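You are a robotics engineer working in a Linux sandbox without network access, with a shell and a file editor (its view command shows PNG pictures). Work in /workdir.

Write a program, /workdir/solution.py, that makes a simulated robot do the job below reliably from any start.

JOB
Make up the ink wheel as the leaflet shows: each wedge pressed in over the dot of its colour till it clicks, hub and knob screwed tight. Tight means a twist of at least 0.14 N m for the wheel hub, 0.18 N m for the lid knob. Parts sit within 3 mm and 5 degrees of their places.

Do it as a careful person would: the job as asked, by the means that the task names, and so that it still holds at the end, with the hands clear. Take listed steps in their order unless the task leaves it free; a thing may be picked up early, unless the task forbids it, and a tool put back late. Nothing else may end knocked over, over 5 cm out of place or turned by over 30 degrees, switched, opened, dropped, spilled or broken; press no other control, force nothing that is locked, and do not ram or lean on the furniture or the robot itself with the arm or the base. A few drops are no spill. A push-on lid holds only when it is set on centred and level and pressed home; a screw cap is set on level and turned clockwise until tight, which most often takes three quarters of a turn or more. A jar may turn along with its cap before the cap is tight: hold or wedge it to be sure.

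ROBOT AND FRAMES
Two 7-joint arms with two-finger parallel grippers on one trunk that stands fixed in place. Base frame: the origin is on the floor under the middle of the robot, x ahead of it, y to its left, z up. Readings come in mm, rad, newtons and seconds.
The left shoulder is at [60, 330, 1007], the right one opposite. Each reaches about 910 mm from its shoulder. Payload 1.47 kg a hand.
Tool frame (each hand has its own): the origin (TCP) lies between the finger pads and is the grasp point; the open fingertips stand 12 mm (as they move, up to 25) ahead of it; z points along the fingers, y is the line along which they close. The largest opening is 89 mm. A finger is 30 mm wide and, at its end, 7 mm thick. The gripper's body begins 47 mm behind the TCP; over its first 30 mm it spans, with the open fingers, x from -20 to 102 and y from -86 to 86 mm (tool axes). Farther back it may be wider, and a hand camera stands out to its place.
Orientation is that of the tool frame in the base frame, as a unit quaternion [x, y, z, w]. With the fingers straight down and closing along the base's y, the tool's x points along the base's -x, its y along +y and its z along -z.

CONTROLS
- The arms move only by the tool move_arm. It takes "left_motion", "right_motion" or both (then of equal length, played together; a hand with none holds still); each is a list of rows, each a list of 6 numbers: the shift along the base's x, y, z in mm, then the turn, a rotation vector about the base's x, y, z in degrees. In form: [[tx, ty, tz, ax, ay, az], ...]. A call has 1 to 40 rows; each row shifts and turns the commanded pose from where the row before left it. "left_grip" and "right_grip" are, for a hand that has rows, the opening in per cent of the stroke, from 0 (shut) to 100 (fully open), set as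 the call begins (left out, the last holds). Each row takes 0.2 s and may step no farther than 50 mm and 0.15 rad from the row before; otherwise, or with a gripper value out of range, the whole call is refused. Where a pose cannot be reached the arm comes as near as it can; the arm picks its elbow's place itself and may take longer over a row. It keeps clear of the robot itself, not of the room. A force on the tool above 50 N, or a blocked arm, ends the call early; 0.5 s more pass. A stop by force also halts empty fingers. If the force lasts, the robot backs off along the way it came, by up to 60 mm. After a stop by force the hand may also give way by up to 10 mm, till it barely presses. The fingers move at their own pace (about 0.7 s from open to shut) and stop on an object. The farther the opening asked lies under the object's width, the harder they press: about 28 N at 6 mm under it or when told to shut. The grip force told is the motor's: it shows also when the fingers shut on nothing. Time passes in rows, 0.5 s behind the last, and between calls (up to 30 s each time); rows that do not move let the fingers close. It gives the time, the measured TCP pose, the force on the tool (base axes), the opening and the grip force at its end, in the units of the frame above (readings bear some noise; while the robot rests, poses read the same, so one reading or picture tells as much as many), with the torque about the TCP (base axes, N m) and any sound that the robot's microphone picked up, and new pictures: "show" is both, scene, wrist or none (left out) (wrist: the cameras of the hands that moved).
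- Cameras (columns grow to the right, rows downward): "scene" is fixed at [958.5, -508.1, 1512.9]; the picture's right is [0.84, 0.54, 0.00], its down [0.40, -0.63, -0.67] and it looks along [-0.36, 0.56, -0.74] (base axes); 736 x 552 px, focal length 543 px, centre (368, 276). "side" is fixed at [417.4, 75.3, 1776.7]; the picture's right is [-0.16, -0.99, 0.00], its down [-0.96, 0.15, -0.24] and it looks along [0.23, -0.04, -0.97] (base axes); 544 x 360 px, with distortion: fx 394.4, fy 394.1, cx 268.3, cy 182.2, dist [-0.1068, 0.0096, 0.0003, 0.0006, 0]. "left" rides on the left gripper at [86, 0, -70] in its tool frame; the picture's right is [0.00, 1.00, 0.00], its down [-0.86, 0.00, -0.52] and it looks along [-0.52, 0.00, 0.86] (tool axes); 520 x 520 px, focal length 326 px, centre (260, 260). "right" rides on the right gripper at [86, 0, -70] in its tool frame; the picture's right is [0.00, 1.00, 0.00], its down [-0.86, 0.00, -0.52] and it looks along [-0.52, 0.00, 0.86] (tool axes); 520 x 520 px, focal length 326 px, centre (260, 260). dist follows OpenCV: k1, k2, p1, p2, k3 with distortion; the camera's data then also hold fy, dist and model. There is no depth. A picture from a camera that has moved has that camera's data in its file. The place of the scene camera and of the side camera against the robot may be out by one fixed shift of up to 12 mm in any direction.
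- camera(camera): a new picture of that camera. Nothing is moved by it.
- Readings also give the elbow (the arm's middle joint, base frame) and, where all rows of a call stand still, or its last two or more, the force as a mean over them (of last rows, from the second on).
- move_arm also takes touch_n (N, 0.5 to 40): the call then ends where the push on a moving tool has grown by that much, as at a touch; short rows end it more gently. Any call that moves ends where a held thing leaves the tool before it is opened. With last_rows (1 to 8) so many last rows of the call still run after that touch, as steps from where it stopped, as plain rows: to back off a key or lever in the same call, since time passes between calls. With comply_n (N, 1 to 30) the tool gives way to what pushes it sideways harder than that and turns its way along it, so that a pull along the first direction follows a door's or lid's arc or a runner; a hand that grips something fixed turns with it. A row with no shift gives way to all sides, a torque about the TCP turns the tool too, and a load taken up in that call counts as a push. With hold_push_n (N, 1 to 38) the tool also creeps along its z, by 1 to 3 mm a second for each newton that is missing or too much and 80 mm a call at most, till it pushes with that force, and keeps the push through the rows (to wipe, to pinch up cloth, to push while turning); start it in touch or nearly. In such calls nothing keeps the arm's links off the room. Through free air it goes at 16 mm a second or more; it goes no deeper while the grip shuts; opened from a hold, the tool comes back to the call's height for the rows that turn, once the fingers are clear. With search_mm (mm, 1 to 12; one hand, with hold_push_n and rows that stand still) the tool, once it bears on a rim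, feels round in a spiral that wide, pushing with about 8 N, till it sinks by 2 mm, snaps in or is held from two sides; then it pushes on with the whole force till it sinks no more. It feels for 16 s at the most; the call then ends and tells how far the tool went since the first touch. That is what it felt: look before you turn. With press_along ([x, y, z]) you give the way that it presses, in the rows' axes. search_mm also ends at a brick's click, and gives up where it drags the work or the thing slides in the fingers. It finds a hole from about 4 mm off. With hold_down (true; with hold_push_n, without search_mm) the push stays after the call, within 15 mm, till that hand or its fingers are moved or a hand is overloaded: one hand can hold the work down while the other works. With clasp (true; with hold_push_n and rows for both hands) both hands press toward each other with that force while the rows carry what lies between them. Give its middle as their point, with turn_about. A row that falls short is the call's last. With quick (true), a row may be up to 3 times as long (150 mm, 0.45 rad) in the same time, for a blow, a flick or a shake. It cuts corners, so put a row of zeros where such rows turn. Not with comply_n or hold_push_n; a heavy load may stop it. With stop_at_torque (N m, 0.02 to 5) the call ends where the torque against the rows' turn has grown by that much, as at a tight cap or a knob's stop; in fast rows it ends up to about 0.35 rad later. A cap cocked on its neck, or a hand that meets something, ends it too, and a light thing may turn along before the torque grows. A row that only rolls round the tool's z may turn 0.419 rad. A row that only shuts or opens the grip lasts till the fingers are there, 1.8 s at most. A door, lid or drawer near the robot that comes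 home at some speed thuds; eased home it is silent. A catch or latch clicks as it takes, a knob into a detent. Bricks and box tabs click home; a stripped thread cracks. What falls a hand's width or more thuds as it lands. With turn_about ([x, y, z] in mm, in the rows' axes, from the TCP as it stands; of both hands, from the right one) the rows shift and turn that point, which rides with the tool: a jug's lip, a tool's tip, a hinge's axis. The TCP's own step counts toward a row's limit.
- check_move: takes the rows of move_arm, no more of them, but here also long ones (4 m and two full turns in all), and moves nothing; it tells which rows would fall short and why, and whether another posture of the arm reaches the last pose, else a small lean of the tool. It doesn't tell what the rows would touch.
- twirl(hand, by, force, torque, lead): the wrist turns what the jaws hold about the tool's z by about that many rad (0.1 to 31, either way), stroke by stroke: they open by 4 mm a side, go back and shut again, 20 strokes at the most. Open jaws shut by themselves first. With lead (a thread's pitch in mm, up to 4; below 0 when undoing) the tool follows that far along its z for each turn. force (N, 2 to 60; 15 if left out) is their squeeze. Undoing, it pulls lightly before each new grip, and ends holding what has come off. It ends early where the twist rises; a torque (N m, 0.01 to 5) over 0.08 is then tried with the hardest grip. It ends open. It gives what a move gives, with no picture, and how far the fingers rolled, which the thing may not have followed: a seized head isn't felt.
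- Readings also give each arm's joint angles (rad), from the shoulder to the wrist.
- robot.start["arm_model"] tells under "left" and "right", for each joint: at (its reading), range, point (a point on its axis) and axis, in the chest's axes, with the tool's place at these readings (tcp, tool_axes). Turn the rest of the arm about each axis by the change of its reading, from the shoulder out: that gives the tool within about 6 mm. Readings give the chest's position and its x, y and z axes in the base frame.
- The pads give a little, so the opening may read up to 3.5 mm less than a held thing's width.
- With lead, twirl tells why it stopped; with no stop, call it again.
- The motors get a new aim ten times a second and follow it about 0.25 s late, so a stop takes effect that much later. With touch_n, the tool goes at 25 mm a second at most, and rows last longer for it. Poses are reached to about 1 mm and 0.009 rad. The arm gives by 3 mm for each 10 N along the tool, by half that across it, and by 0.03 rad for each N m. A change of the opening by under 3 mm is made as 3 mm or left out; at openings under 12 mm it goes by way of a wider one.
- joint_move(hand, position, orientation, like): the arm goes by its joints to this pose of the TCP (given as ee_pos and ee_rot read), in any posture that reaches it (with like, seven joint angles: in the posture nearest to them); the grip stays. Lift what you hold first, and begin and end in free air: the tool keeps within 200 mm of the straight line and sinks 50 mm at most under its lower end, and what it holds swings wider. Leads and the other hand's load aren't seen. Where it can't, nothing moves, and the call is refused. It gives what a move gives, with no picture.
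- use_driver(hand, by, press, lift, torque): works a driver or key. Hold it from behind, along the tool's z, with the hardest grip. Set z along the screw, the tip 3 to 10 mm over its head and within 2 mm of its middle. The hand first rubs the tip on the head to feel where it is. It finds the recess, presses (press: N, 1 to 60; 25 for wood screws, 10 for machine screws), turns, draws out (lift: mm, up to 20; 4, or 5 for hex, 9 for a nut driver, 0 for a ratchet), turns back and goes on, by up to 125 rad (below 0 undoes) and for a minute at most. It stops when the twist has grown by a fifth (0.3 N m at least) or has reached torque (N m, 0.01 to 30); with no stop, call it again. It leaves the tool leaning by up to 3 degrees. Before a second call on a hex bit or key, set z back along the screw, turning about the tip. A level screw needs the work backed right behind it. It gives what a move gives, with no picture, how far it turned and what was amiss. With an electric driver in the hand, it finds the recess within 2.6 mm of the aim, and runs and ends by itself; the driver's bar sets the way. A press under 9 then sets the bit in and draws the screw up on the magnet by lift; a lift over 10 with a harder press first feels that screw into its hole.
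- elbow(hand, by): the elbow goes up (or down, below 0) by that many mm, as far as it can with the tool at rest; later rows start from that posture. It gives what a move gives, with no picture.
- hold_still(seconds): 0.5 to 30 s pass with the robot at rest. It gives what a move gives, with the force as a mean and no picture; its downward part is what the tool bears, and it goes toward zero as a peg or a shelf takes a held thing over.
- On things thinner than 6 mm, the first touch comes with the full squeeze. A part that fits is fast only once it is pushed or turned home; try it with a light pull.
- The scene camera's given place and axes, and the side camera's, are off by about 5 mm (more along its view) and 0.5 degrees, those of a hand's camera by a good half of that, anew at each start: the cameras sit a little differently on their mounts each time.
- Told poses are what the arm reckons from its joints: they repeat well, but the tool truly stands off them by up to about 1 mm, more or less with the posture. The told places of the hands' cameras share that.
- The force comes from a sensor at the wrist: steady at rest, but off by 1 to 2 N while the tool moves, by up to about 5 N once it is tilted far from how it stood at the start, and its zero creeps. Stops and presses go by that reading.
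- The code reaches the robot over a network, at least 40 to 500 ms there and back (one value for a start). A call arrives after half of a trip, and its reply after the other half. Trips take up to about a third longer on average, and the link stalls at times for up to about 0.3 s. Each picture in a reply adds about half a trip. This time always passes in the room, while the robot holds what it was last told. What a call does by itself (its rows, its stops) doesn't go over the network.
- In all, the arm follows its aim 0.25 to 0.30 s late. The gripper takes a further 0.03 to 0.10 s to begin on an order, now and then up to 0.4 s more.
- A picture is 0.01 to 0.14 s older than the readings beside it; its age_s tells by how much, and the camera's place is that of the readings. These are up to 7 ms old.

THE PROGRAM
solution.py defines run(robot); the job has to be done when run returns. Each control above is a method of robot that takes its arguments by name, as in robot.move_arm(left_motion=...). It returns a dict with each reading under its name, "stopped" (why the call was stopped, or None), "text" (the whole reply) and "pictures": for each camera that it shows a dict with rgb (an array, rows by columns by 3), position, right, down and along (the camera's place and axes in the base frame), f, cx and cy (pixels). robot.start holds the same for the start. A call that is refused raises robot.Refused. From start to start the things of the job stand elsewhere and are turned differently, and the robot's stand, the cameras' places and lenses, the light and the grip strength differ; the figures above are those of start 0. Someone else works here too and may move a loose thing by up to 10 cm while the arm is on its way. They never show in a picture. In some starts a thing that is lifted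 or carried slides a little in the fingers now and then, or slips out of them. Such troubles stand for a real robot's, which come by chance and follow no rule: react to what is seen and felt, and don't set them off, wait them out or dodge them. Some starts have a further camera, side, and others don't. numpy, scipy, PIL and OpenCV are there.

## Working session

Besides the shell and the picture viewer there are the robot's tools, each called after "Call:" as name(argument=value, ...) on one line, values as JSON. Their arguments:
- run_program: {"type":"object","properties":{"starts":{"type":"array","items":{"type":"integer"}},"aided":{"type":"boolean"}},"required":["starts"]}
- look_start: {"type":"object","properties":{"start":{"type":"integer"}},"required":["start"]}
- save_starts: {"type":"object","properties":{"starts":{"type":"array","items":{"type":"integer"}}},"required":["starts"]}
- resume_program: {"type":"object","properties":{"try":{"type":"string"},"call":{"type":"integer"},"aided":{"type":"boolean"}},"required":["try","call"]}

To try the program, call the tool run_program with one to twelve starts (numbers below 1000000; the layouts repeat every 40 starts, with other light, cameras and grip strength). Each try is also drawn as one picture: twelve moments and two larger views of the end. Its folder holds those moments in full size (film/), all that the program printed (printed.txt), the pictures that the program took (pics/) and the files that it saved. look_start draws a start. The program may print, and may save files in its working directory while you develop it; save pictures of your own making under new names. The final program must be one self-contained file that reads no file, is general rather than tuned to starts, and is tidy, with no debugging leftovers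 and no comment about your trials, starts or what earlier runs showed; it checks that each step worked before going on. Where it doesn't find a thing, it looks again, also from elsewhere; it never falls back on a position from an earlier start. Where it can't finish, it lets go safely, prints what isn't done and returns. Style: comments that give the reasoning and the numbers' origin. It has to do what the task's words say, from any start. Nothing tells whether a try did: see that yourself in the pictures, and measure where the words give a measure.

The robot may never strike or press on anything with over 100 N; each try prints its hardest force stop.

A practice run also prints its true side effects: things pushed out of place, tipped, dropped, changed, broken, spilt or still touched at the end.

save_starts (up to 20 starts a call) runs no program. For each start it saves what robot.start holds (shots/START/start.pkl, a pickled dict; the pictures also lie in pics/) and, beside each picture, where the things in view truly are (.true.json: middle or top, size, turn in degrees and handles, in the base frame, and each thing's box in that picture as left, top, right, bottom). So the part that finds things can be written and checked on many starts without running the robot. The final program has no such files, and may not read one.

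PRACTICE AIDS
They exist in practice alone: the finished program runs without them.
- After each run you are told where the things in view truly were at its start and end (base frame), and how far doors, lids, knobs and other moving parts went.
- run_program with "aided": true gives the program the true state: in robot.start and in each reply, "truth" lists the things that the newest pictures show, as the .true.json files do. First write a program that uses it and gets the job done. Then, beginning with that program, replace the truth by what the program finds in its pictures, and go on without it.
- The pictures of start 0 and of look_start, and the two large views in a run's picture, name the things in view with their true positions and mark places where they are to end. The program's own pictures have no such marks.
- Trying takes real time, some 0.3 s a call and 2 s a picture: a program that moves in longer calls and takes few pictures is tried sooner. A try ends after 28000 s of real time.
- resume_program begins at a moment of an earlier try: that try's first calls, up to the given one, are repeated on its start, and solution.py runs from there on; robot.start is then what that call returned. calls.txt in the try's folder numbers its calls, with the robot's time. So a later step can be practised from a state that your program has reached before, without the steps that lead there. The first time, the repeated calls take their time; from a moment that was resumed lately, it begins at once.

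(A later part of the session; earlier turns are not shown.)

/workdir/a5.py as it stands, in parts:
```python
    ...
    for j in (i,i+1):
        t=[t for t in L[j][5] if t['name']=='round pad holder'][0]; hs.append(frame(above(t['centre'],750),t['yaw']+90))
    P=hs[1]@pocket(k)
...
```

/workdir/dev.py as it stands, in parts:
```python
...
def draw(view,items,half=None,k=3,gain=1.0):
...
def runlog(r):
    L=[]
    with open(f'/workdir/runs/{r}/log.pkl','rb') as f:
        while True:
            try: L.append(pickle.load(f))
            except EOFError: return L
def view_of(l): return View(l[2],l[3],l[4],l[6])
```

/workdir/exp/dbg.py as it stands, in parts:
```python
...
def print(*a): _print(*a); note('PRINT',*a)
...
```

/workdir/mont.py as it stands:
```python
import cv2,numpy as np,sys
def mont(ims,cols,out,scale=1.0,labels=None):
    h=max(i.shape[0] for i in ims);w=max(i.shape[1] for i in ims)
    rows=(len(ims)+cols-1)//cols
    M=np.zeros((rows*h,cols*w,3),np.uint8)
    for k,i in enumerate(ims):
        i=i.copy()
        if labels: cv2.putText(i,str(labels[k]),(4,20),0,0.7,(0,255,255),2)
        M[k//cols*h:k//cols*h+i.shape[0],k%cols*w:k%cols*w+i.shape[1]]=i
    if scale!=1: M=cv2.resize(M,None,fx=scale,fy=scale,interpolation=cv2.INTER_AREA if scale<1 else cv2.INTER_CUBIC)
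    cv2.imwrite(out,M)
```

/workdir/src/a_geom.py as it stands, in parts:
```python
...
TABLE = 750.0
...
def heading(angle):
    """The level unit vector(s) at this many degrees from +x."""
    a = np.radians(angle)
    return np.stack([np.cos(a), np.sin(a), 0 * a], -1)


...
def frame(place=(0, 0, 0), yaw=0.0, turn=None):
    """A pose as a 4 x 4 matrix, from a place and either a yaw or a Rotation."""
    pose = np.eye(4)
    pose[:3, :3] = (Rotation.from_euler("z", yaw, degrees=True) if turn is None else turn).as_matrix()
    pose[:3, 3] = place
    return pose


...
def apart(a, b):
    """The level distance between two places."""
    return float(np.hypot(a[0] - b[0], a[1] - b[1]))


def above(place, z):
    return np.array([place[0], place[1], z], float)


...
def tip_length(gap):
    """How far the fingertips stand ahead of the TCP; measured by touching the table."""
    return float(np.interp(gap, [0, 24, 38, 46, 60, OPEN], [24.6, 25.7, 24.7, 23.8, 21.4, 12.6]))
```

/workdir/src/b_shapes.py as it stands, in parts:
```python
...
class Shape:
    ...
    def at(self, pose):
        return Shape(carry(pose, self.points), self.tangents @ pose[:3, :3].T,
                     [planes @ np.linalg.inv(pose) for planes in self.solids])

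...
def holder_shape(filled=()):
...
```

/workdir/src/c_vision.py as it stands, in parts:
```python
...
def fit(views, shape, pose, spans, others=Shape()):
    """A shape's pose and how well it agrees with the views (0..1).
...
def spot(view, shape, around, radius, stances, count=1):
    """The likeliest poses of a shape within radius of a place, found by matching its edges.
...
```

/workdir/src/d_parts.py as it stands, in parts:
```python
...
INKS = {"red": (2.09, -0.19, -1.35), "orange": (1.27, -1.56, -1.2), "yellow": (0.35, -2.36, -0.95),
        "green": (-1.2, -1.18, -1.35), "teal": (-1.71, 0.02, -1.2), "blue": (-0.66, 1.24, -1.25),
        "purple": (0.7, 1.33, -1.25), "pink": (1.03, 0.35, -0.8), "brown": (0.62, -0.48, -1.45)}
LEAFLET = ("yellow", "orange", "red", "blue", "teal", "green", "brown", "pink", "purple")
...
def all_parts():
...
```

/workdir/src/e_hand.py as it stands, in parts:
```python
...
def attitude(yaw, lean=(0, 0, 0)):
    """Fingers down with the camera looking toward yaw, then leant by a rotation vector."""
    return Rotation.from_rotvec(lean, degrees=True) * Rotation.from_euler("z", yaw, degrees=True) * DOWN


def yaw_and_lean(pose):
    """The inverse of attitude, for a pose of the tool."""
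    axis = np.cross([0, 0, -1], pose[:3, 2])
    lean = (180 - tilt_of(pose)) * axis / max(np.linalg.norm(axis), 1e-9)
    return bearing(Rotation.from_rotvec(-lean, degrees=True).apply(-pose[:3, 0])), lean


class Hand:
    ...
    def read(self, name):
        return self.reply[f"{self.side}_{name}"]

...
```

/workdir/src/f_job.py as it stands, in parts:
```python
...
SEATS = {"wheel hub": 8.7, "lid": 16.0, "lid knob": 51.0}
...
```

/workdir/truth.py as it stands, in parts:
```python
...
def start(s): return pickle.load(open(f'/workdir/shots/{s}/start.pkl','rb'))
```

View /workdir/v/a.png

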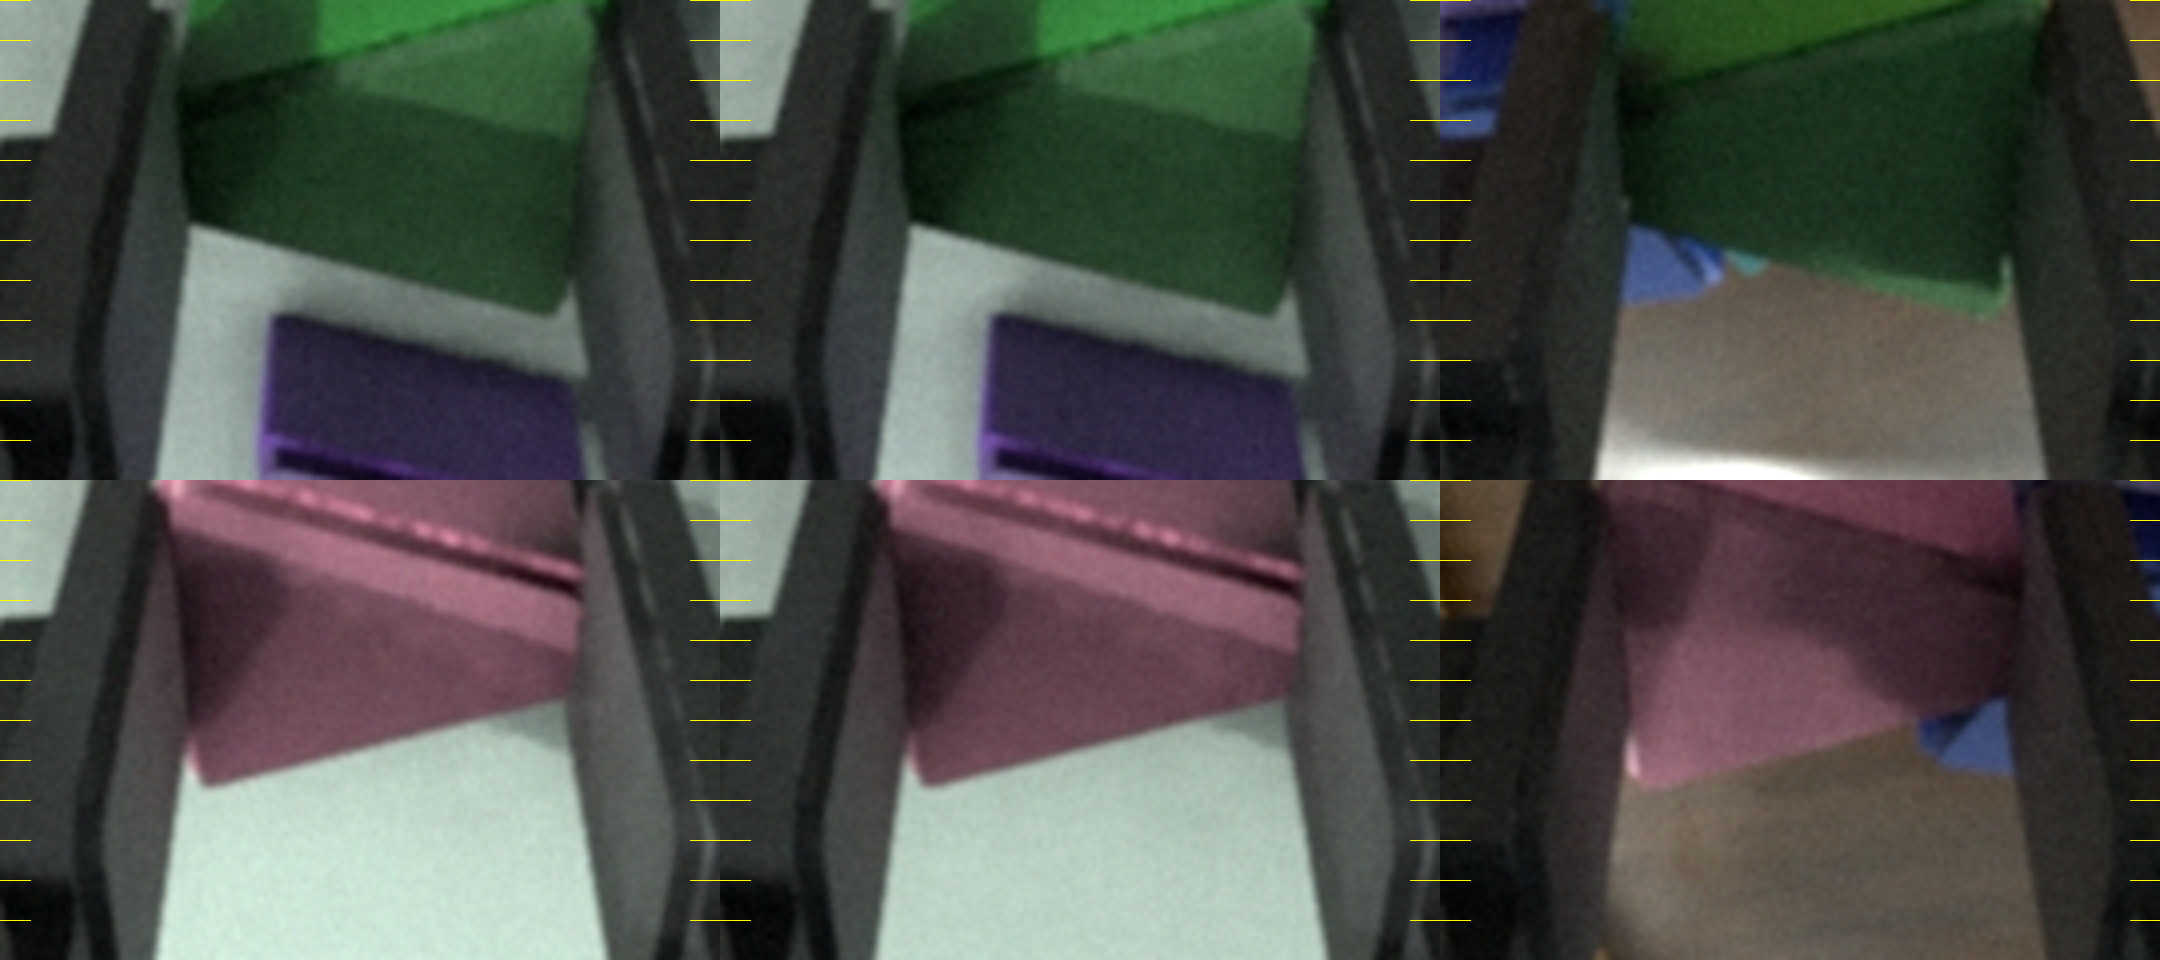

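```bash
cd /workdir && cat > a8.py <<'E'
exec(open('dev.py').read())
np.set_printoptions(suppress=True,precision=2,linewidth=200)
L=runlog('021_start1')
for i,l in enumerate(L):
    v=view_of(l)
    rel=np.linalg.inv(v.tool)@v.told
    d=v.tool[:3,:3]@(rel[:3,3]-[86,0,-70])
    if i==0: R0=rel[:3,:3]
    print(i,l[1],l[0],l[4],'tool',v.tool[:3,3],round(yaw_and_lean(v.tool)[0]),'rel',rel[:3,3],'base',d,'rot',Rotation.from_matrix(rel[:3,:3]@R0.T).as_rotvec(degrees=True))
E
python3 a8.py
```

```text
0 left 12.9 88.9 tool [ 599.5  271.  1000.8] 180 rel [ 86.15  -0.67 -70.09] base [0.12 0.67 0.13] rot [ 0. -0.  0.]
1 right 23.3 88.9 tool [ 599.8 -270.2 1000.5] 180 rel [ 85.19  -0.12 -69.83] base [-0.74  0.13 -0.37] rot [0.03 0.04 0.08]
2 right 32.4 88.9 tool [ 619.7   -0.2 1000.9] 180 rel [ 85.81  -0.46 -69.9 ] base [-0.16  0.47 -0.14] rot [-0.06 -0.01  0.09]
3 right 39.2 88.9 tool [637.2 -50.9 870.5] -32 rel [ 87.12  -0.16 -69.52] base [-1.03  0.46 -0.48] rot [-0.07 -0.05  0.06]
4 right 44.7 88.9 tool [609.6 -92.2 870.8] -152 rel [ 85.97  -0.53 -69.69] base [-0.27  0.45 -0.31] rot [ 0.06 -0.09 -0.01]
5 right 47.6 88.9 tool [564.  -10.3 870.1] -152 rel [ 85.81  -0.21 -69.74] base [-0.26  0.1  -0.26] rot [0.09 0.01 0.07]
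6 right 52.9 88.9 tool [612.2  -6.2 870.1] 88 rel [ 85.87   0.2  -69.62] base [-0.19  0.13 -0.38] rot [-0.08 -0.17 -0.03]
7 left 71.6 88.9 tool [640.9 -23.2 869.5] 26 rel [ 86.12   0.72 -69.89] base [-0.43  0.59 -0.11] rot [-0.04 -0.13  0.07]
8 left 77.1 88.9 tool [564.  -56.8 869. ] 147 rel [ 85.8   -0.47 -70.33] base [0.09 0.5  0.33] rot [ 0.   -0.03  0.05]
9 left 80.1 88.9 tool [613.9  15.4 869.2] 147 rel [ 85.6   -0.58 -70.03] base [-0.01  0.7   0.03] rot [0.02 0.   0.05]
10 left 85.5 88.9 tool [612.7 -69.2 869. ] -93 rel [ 86.73  -0.57 -70.01] base [-0.53  0.77  0.01] rot [0.01 0.09 0.09]
11 left 92.5 88.9 tool [600.7 269.2 999.5] -180 rel [ 86.06  -0.61 -69.68] base [ 0.14  0.61 -0.3 ] rot [ 0.   -0.07  0.04]
12 left 108.0 88.9 tool [521.5  93.2 848.1] -112 rel [ 86.83  -0.37 -70.15] base [-0.03  0.91  0.15] rot [0.02 0.09 0.05]
13 left 114.7 88.9 tool [556.1 175.6 848.1] 68 rel [ 85.74   0.56 -69.79] base [-0.42  0.46 -0.2 ] rot [-0.07 -0.15  0.05]
14 left 129.7 37.8 tool [538.2 134.5 792.3] -90 rel [ 86.9   -0.18 -69.92] base [-0.18  0.9  -0.08] rot [-0.05  0.04  0.1 ]
15 left 130.8 37.8 tool [538.2 134.5 792.3] -90 rel [ 86.9   -0.18 -69.92] base [-0.18  0.9  -0.08] rot [-0.05  0.04  0.1 ]
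16 left 136.3 37.8 tool [615.7 -80.2 822. ] -176 rel [ 86.17  -0.66 -70.02] base [0.12 0.67 0.02] rot [ 0.04 -0.05 -0.  ]
17 left 158.2 88.9 tool [ 590.  -116.8  847.9] -126 rel [ 86.58  -0.87 -69.87] base [-0.36  0.97 -0.12] rot [-0.05 -0.02  0.01]
18 left 165.1 88.9 tool [642.2 -42.6 847.7] 54 rel [ 85.65   0.63 -69.65] base [-0.3   0.65 -0.35] rot [-0.05 -0.07  0.07]
19 left 180.7 38.2 tool [617.4 -83.2 794.6] 2 rel [ 86.3    0.69 -69.8 ] base [-0.33  0.69 -0.14] rot [-0.18 -0.06  0.  ]
20 left 181.7 37.8 tool [617.4 -83.2 794.6] 2 rel [ 86.3    0.69 -69.8 ] base [-0.33  0.69 -0.14] rot [-0.19 -0.06  0.  ]
21 left 202.8 88.5 tool [520.4  95.6 847.9] -112 rel [ 86.52  -0.51 -70.05] base [-0.28  0.67  0.05] rot [-0.05  0.06  0.07]
22 left 209.8 88.5 tool [555.  182.4 848.2] 68 rel [ 85.88   0.31 -69.65] base [-0.24  0.22 -0.35] rot [-0.11 -0.12  0.05]
23 left 224.4 37.8 tool [538.  139.8 791.5] 69 rel [ 85.75  -0.11 -70.  ] base [0.19 0.19 0.  ] rot [-0.11 -0.09 -0.01]
24 left 225.5 37.8 tool [538.  139.8 791.5] 69 rel [ 85.75  -0.11 -70.  ] base [0.19 0.19 0.  ] rot [-0.11 -0.09 -0.01]
25 left 231.9 37.8 tool [617.4 -79.4 820.1] -177 rel [ 86.19  -0.94 -69.96] base [ 0.14  0.95 -0.04] rot [ 0.01 -0.09 -0.03]
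26 left 261.8 88.9 tool [621.8 177.5 848.2] -101 rel [ 86.9   -0.11 -69.72] base [ 0.06  0.91 -0.28] rot [-0.01  0.09  0.1 ]
27 left 268.6 88.9 tool [640.4 267.  848.3] 80 rel [ 85.59   0.34 -69.91] base [-0.26  0.47 -0.09] rot [-0.07 -0.05  0.08]
28 left 278.9 37.8 tool [631.  222.6 792.4] 85 rel [ 85.6    0.34 -69.85] base [-0.3   0.43 -0.15] rot [-0.12 -0.12  0.12]
29 left 279.9 37.8 tool [631.  222.6 792.4] 85 rel [ 85.6    0.34 -69.85] base [-0.3   0.43 -0.15] rot [-0.12 -0.12  0.11]
30 left 285.7 37.8 tool [644.4 -68.7 823.6] 44 rel [ 85.64   0.41 -70.14] base [-0.03  0.55  0.14] rot [-0.14 -0.06  0.12]
31 left 314.6 88.9 tool [555.6 307.  847.5] 82 rel [ 85.98   0.21 -69.98] base [-0.21  0.05 -0.03] rot [ 0.  -0.2 -0. ]
32 left 321.6 88.9 tool [544.2 216.8 847.4] -98 rel [ 87.01  -0.46 -70.15] base [-0.31  1.06  0.15] rot [-0.05  0.04 -0.01]
33 left 340.4 37.8 tool [550.6 262.  791.5] 81 rel [ 85.67   0.56 -69.74] base [-0.5   0.42 -0.26] rot [-0.05 -0.03  0.11]
34 left 341.4 37.8 tool [550.6 262.  791.5] 81 rel [ 85.67   0.56 -69.74] base [-0.5   0.42 -0.26] rot [-0.05 -0.03  0.11]
35 left 347.4 36.7 tool [660.6 -42.9 820.3] 84 rel [ 85.57   0.36 -70.17] base [-0.31  0.47  0.17] rot [-0.06 -0.05  0.13]
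36 left 372.4 88.9 tool [554.5 240.2 847.8] 75 rel [ 85.85   0.29 -69.97] base [-0.24  0.22 -0.03] rot [-0.12 -0.07  0.12]
37 left 379.3 88.9 tool [534.3 154.8 847.6] -105 rel [ 87.03  -0.31 -69.92] base [-0.04  1.08 -0.08] rot [ 0.1  -0.01  0.14]
38 left 400.7 37.8 tool [544.5 198.4 791.3] 90 rel [ 85.3    0.01 -69.92] base [-0.01  0.7  -0.08] rot [-0.03 -0.08  0.12]
39 left 401.8 37.8 tool [544.5 198.4 791.3] 90 rel [ 85.3    0.01 -69.92] base [-0.01  0.7  -0.08] rot [-0.03 -0.08  0.12]
40 left 406.9 37.8 tool [579.1 -21.2 819.7] 64 rel [ 85.85   0.3  -70.3 ] base [-0.21  0.27  0.3 ] rot [-0.13 -0.13  0.04]
41 left 432.4 88.9 tool [634.2 134.5 847.4] 67 rel [ 85.76   0.6  -69.94] base [-0.46  0.46 -0.06] rot [-0.03 -0.15  0.01]
42 left 439.2 88.9 tool [602.7  59.1 848.2] -112 rel [ 86.7   -0.17 -69.75] base [ 0.11  0.71 -0.25] rot [ 0.12 -0.03  0.02]
43 left 454.2 38.2 tool [619.9  99.3 791.6] -95 rel [ 86.97  -0.14 -70.02] base [-0.04  0.98  0.02] rot [0.   0.01 0.05]
44 left 455.3 38.2 tool [619.9  99.2 791.6] -95 rel [ 87.07  -0.15 -70.02] base [-0.04  1.08  0.02] rot [0.   0.01 0.05]
45 left 462.6 38.2 tool [577.9 -49.8 820.5] 104 rel [ 85.57   0.1  -69.87] base [-0.19  0.4  -0.13] rot [-0.03 -0.15  0.01]
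46 left 489.6 88.9 tool [641.1 390.9 847.5] 92 rel [ 85.62   0.4  -70.01] base [-0.42  0.36  0.  ] rot [ 0.   -0.11  0.12]
47 left 496.4 88.9 tool [643.7 301.5 847.5] -89 rel [ 87.12  -0.18 -69.8 ] base [-0.21  1.12 -0.19] rot [-0.12 -0.   -0.03]
48 left 511.3 37.8 tool [641.9 346.2 791.5] -100 rel [ 87.1   -0.24 -70.14] base [-0.04  1.12  0.15] rot [0.05 0.02 0.07]
49 left 512.4 37.8 tool [641.9 346.2 791.5] -100 rel [ 87.1   -0.24 -70.14] base [-0.04  1.12  0.15] rot [0.05 0.02 0.07]
50 left 519.4 37.8 tool [595.2 -76.5 821.8] 144 rel [ 85.8   -0.24 -69.71] base [-0.01  0.31 -0.29] rot [ 0.07 -0.09  0.08]
51 left 548.4 88.9 tool [611.6 116.4 848.8] -107 rel [ 87.13  -0.43 -69.6 ] base [-0.09  1.2  -0.4 ] rot [-0.03 -0.02  0.04]
52 left 555.2 88.9 tool [639.5 203.9 848.4] 74 rel [ 85.78   0.59 -70.  ] base [-0.51  0.38 -0.  ] rot [-0.07 -0.18  0.08]
53 left 574.5 37.8 tool [626.4 161.1 792.7] -90 rel [ 86.9   -0.12 -69.81] base [-0.12  0.9  -0.19] rot [ 0.02 -0.02  0.11]
54 left 575.5 37.8 tool [626.4 161.1 792.7] -90 rel [ 86.9   -0.12 -69.91] base [-0.12  0.9  -0.09] rot [ 0.02 -0.02  0.11]
55 left 582.7 37.8 tool [660.9 -21.4 822.5] 124 rel [ 85.63  -0.08 -69.65] base [-0.14  0.35 -0.35] rot [ 0.09 -0.15  0.14]
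56 left 615.5 88.9 tool [555.2 371.4 848.4] 90 rel [ 85.7    0.32 -70.16] base [-0.31  0.3   0.16] rot [-0.08 -0.08  0.08]
57 left 622.4 88.9 tool [555.8 281.5 848.5] -91 rel [ 86.81  -0.36 -69.79] base [-0.34  0.81 -0.21] rot [-0.07  0.07  0.04]
58 left 637.3 37.8 tool [555.8 326.  792.5] -95 rel [ 86.92  -0.4  -69.85] base [-0.31  0.95 -0.15] rot [-0.03  0.04  0.14]
59 left 638.4 37.8 tool [555.8 326.  792.5] -95 rel [ 87.02  -0.55 -69.73] base [-0.45  1.07 -0.28] rot [ 0.05 -0.04 -0.02]
60 left 644.7 37.8 tool [637.1  -2.7 823.5] 163 rel [ 85.82  -0.2  -69.92] base [-0.12  0.24 -0.08] rot [ 0.12 -0.04  0.14]
61 left 671.0 88.9 tool [633.2 238.3 847.3] -95 rel [ 86.95  -0.42 -69.98] base [-0.35  0.98 -0.02] rot [-0.07  0.09  0.04]
62 left 677.8 88.9 tool [640.6 330.6 847.2] 85 rel [ 85.7    0.28 -69.86] base [-0.26  0.32 -0.14] rot [-0.02 -0.21  0.03]
63 left 702.1 37.8 tool [636.8 285.6 791.2] -100 rel [ 87.04  -0.49 -69.67] base [-0.29  1.11 -0.34] rot [-0.1  -0.02  0.06]
64 left 703.2 37.8 tool [636.7 285.6 791.2] -100 rel [ 87.06  -0.39 -69.67] base [-0.19  1.11 -0.34] rot [-0.1  -0.02  0.06]
65 left 708.8 37.8 tool [611.3  -6.6 819.9] -157 rel [ 86.33  -0.64 -69.94] base [ 0.05  0.72 -0.07] rot [ 0.02 -0.02  0.13]
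66 right 733.1 88.9 tool [ 617.5   -0.6 1000. ] 180 rel [ 85.79  -0.47 -70.36] base [-0.29  0.47  0.29] rot [-0.01 -0.   -0.  ]
67 left 749.2 88.9 tool [639.7 330.6 848.7] 86 rel [ 85.35   0.12 -69.74] base [-0.07  0.66 -0.26] rot [-0.06 -0.08  0.02]
68 left 756.0 88.9 tool [632.9 240.7 848.8] -94 rel [ 86.4   -0.23 -70.37] base [-0.2   0.42  0.37] rot [-0.01  0.09  0.03]
69 left 766.6 37.8 tool [635.9 285.1 792.8] -90 rel [ 86.6   -0.2  -69.96] base [-0.2   0.6  -0.04] rot [0.07 0.11 0.09]
70 left 767.6 37.8 tool [635.9 285.1 792.8] -90 rel [ 86.6   -0.2  -69.96] base [-0.2   0.6  -0.04] rot [0.07 0.11 0.09]
71 left 773.6 37.8 tool [611.7  -7.8 822.7] -157 rel [ 86.38  -1.08 -69.92] base [-0.07  1.14 -0.07] rot [-0.01 -0.04 -0.01]
72 right 798.6 88.9 tool [ 618.2    0.2 1000.4] -180 rel [ 85.52  -0.27 -69.98] base [-0.46  0.27 -0.14] rot [-0.04 -0.02  0.16]
73 left 815.5 88.9 tool [638.9 330.4 848.8] 86 rel [ 85.68   0.39 -69.81] base [-0.36  0.35 -0.19] rot [-0.09 -0.1   0.11]
74 left 822.3 88.9 tool [632.4 243.1 848.7] -94 rel [ 86.91  -0.31 -69.69] base [-0.24  0.93 -0.31] rot [-0.08 -0.01  0.04]
75 left 845.1 38.2 tool [634.9 288.7 792.7] 90 rel [ 85.7    0.16 -70.1 ] base [-0.16  0.3   0.1 ] rot [-0.15 -0.12  0.07]
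76 left 846.2 38.2 tool [634.9 288.7 792.7] 90 rel [ 85.7    0.16 -70.1 ] base [-0.16  0.3   0.1 ] rot [-0.15 -0.12  0.07]
77 left 852.7 37.8 tool [610.7  -7.8 822.4] -157 rel [ 86.53  -0.61 -69.93] base [ 0.25  0.77 -0.07] rot [-0.01 -0.05  0.16]
78 right 890.3 88.9 tool [ 660.5 -261.7  877.1] -79 rel [ 86.85  -0.3  -69.6 ] base [-0.45  0.78 -0.4 ] rot [-0.03  0.06  0.12]
79 right 897.1 88.9 tool [ 647.1 -174.5  877.5] 101 rel [ 85.54   0.55 -69.63] base [-0.63  0.35 -0.37] rot [-0.08 -0.15  0.16]
80 right 924.6 21.8 tool [ 655.7 -217.6  799.6] -79 rel [ 86.96  -0.67 -69.73] base [-0.84  0.81 -0.28] rot [-0.12  0.04  0.12]
81 right 925.7 21.8 tool [ 655.7 -217.6  799.6] -79 rel [ 86.96  -0.67 -69.73] base [-0.84  0.81 -0.28] rot [-0.12  0.04  0.12]
82 right 930.8 21.4 tool [629.4 -47.1 827.9] -3 rel [ 86.94   0.56 -69.56] base [-0.91  0.62 -0.44] rot [-0.07  0.02  0.09]
83 right 1088.8 88.9 tool [ 609.6 -386.8  860.1] -91 rel [ 86.61  -0.24 -69.72] base [-0.23  0.61 -0.28] rot [0.02 0.01 0.1 ]
84 right 1095.8 88.9 tool [ 613.8 -297.2  860.5] 89 rel [ 85.83   0.64 -69.89] base [-0.64  0.18 -0.11] rot [-0.01 -0.04  0.06]
85 right 1111.7 30.0 tool [ 612.3 -342.6  805.5] -91 rel [ 86.72  -0.3  -69.81] base [-0.28  0.73 -0.19] rot [-0.    0.05  0.12]
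86 right 1112.8 30.0 tool [ 612.4 -342.6  805.5] -91 rel [ 86.72  -0.3  -69.71] base [-0.28  0.73 -0.29] rot [-0.04  0.06  0.11]
87 right 1119.2 30.0 tool [631.6 -50.1 867.2] -4 rel [ 86.68   0.35 -69.61] base [-0.65  0.4  -0.38] rot [-0.08  0.01 -0.01]
88 right 1141.4 88.9 tool [ 592.8 -206.7  848.5] -72 rel [ 87.04   0.08 -69.74] base [-0.24  1.02 -0.26] rot [0.05 0.06 0.18]
89 right 1148.0 88.9 tool [ 567.9 -121.6  848.2] 108 rel [ 85.65   0.26 -69.86] base [-0.36  0.25 -0.14] rot [-0.03 -0.04 -0.02]
90 right 1168.6 28.1 tool [ 580.7 -164.4  785.8] -72 rel [ 86.79  -0.44 -69.8 ] base [-0.66  0.62 -0.2 ] rot [-0.09  0.06  0.04]
91 right 1169.8 28.1 tool [ 580.7 -164.4  785.8] -72 rel [ 86.82  -0.54 -69.8 ] base [-0.76  0.62 -0.2 ] rot [-0.08  0.06  0.04]
92 right 1175.5 28.1 tool [633.6 -47.  848. ] -4 rel [ 86.75   0.42 -69.68] base [-0.72  0.47 -0.31] rot [-0.15 -0.05  0.09]
```

```bash
cd /workdir && cat > a8.py <<'E'
exec(open('dev.py').read())
np.set_printoptions(suppress=True,precision=2,linewidth=200)
for r in ('021_start1','021_start0','021_start12','021_start24','020_start6'):
    L=runlog(r)
    for side in ('left','right'):
        A=[];B=[];G=[]
        for l in L:
            if l[1]!=side: continue
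            A.append(np.c_[l[3][:3,:3],np.eye(3)]); B.append(np.array(l[2]['position'])-l[3][:3,3]-l[3][:3,:3]@[86,0,-70])
        if len(A)<4: continue
        n=len(A);A=np.vstack(A);B=np.hstack(B)
        x=np.linalg.solve(A.T@A+np.diag([.01]*3+[.01]*3),A.T@B)
        print(r,side,n,'tool',x[:3],'base',x[3:],'res',(B-A@x).reshape(-1,3).std(0))
print(L[3][2]['position'],L[3][2]['right'])
E
python3 a8.py; python3 - <<'E'
import pickle,numpy as np
from scipy.spatial.transform import Rotation
np.set_printoptions(suppress=True,precision=2)
for s in range(0,40,3):
    st=pickle.load(open(f'/workdir/shots/{s}/start.pkl','rb'))
    o=[]
    for side in('left','right'):
        R=Rotation.from_quat(st[side+'_ee_rot']); o.append(R.inv().apply(np.array(st['pictures'][side]['position'])-st[side+'_ee_pos']))
    print(s,*o)
E
```

```text
021_start1 left 70 tool [ 0.26 -0.02  0.27] base [-0.2   0.66  0.19] res [0.16 0.17 0.17]
021_start1 right 23 tool [ 0.28  0.05 -0.55] base [-0.52  0.42 -0.81] res [0.21 0.15 0.14]
021_start0 left 91 tool [ 0.26  0.01 -0.02] base [-0.08 -0.83 -0.08] res [0.17 0.15 0.15]
021_start0 right 14 tool [ 0.3   0.08 -0.26] base [ 0.46 -0.65 -0.64] res [0.1  0.19 0.15]
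021_start12 left 71 tool [0.21 0.03 0.15] base [-0.69  0.3   0.06] res [0.21 0.16 0.18]
021_start12 right 92 tool [0.24 0.   0.52] base [-0.71 -0.21  0.17] res [0.17 0.16 0.14]
021_start24 left 64 tool [ 0.28 -0.01  0.35] base [-0.11 -0.88  0.25] res [0.19 0.15 0.16]
021_start24 right 23 tool [0.3  0.04 0.04] base [ 0.5  -0.69 -0.41] res [0.15 0.15 0.16]
020_start6 right 23 tool [ 0.22 -0.04  0.04] base [-0.58  0.43 -0.31] res [0.16 0.16 0.19]
[586.6  22.7 940.3] [0.51 0.86 0.  ]
0 [ 86.06  -1.11 -69.77] [ 86.04  -0.4  -69.73]
3 [ 85.9   0.5 -70.2] [ 86.4   0.5 -69.8]
6 [ 86.6   0.7 -69.9] [ 86.84   0.43 -69.73]
9 [ 87.1   0.3 -69.8] [ 86.86   0.1  -69.87]
12 [ 87.1   0.3 -69.8] [ 87.1   0.1 -69.4]
15 [ 85.16   0.   -70.07] [ 85.46   0.46 -69.67]
18 [ 86.9   -0.53 -69.9 ] [ 86.6   -0.97 -69.4 ]
21 [ 86.84  -0.9  -69.83] [ 86.2  -0.4 -69.5]
24 [ 86.26  -1.17 -69.97] [ 85.6   -0.83 -69.4 ]
27 [ 86.56   0.67 -69.87] [ 86.86   0.35 -69.88]
30 [ 86.6   0.9 -70. ] [ 86.8   0.4 -69.6]
33 [ 87.    0.4 -70. ] [ 86.7  -0.1 -69.5]
36 [ 87.14  -0.03 -69.73] [ 86.7  -0.7 -69.8]
39 [ 85.9  -0.9 -69.8] [ 85.5  -0.1 -69.7]
```

```bash
cd /workdir && cat > a9.py <<'E'
exec(open('dev.py').read())
np.set_printoptions(suppress=True,precision=2,linewidth=200)
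P=all_parts()
def agree(view,shape,around,yaw,others):
    pose = spot(view, shape, above(around, TABLE), 25, [frame(yaw=y) for y in yaw+np.arange(-20,21,4)])[0]
    pose, _ = fit([view], shape, pose, {0: 2.5, 1: 2.5, 2: 8}, others)
    pose, a = fit([view], shape, pose, {0: 1, 1: 1, 5: 3, 2: 1}, others)
    return pose,a
def load_of(part,side):
    turn = attitude(side); g=frame([0,0,part.tip]-tip_length(part.width)*turn.apply([0,0,1]),turn=turn); return np.linalg.inv(g)
order=[list(INKS).index(n) for n in LEAFLET]
ims=[]
for r,i,nw,stack,held in (('021_start1',16,0,[],'yellow'),('021_start1',50,5,[],'green'),('021_start1',65,8,[],'purple'),('021_start1',82,9,[],'hub'),('021_start1',87,9,['hub'],'lid'),('021_start1',92,9,['hub','lid'],'knob'),
    ('021_start12',82,8,[],'purple'),('021_start12',87,9,[],'hub'),('021_start12',98,9,['hub'],'lid'),('021_start12',162,9,['hub','lid'],'knob'),('021_start24',74,9,[],'hub'),('021_start24',79,9,['hub'],'lid'),('021_start24',86,9,['hub','lid'],'knob')):
    l=runlog(r)[i]; v=view_of(l)
    t=[t for t in l[5] if t['name']=='round pad holder'][0]
    shape=sum((P[n].shape.at(frame([0,0,SEATS[P[n].name]])) for n in stack),holder_shape(order[:nw]))
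    others=P[held].shape.at(v.tool@load_of(P[held],90))
    pose,a=agree(v,shape,t['centre'],t['yaw']+90,others)
    null=[agree(v,shape,t['centre']+d*heading(an),t['yaw']+90,others) for d in (40,70) for an in range(0,360,60)]
    print(r,i,nw,stack,'%.2f'%a,'null',np.sort([b for p,b in null if apart(p[:3,3],pose[:3,3])>3])[::-1][:5])
    if nw==9 and r!='021_start24': ims.append(draw(v,[(shape,pose)],None,1,1.6))
cv2.imwrite('v/a.png',np.vstack([np.hstack(ims[:3]),np.hstack(ims[3:])]))
E
python3 a9.py
```

```text
021_start1 16 0 [] 0.78 null [0.27 0.24 0.24 0.22 0.22]
021_start1 50 5 [] 0.66 null [0.23 0.22 0.21 0.2  0.2 ]
021_start1 65 8 [] 0.47 null [0.25 0.21 0.2  0.19 0.19]
021_start1 82 9 [] 0.53 null [0.24 0.21 0.21 0.2  0.2 ]
021_start1 87 9 ['hub'] 0.44 null [0.18 0.17 0.16 0.16 0.16]
021_start1 92 9 ['hub', 'lid'] 0.40 null [0.21 0.2  0.19 0.18 0.17]
021_start12 82 8 [] 0.57 null [0.23 0.22 0.22 0.21 0.19]
021_start12 87 9 [] 0.59 null [0.22 0.22 0.21 0.21 0.2 ]
021_start12 98 9 ['hub'] 0.39 null [0.22 0.19 0.19 0.18 0.18]
021_start12 162 9 ['hub', 'lid'] 0.37 null [0.19 0.19 0.19 0.18 0.18]
021_start24 74 9 [] 0.55 null [0.22 0.21 0.2  0.18 0.17]
021_start24 79 9 ['hub'] 0.45 null [0.18 0.16 0.15 0.15 0.15]
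021_start24 86 9 ['hub', 'lid'] 0.44 null [0.18 0.16 0.16 0.16 0.16]
```

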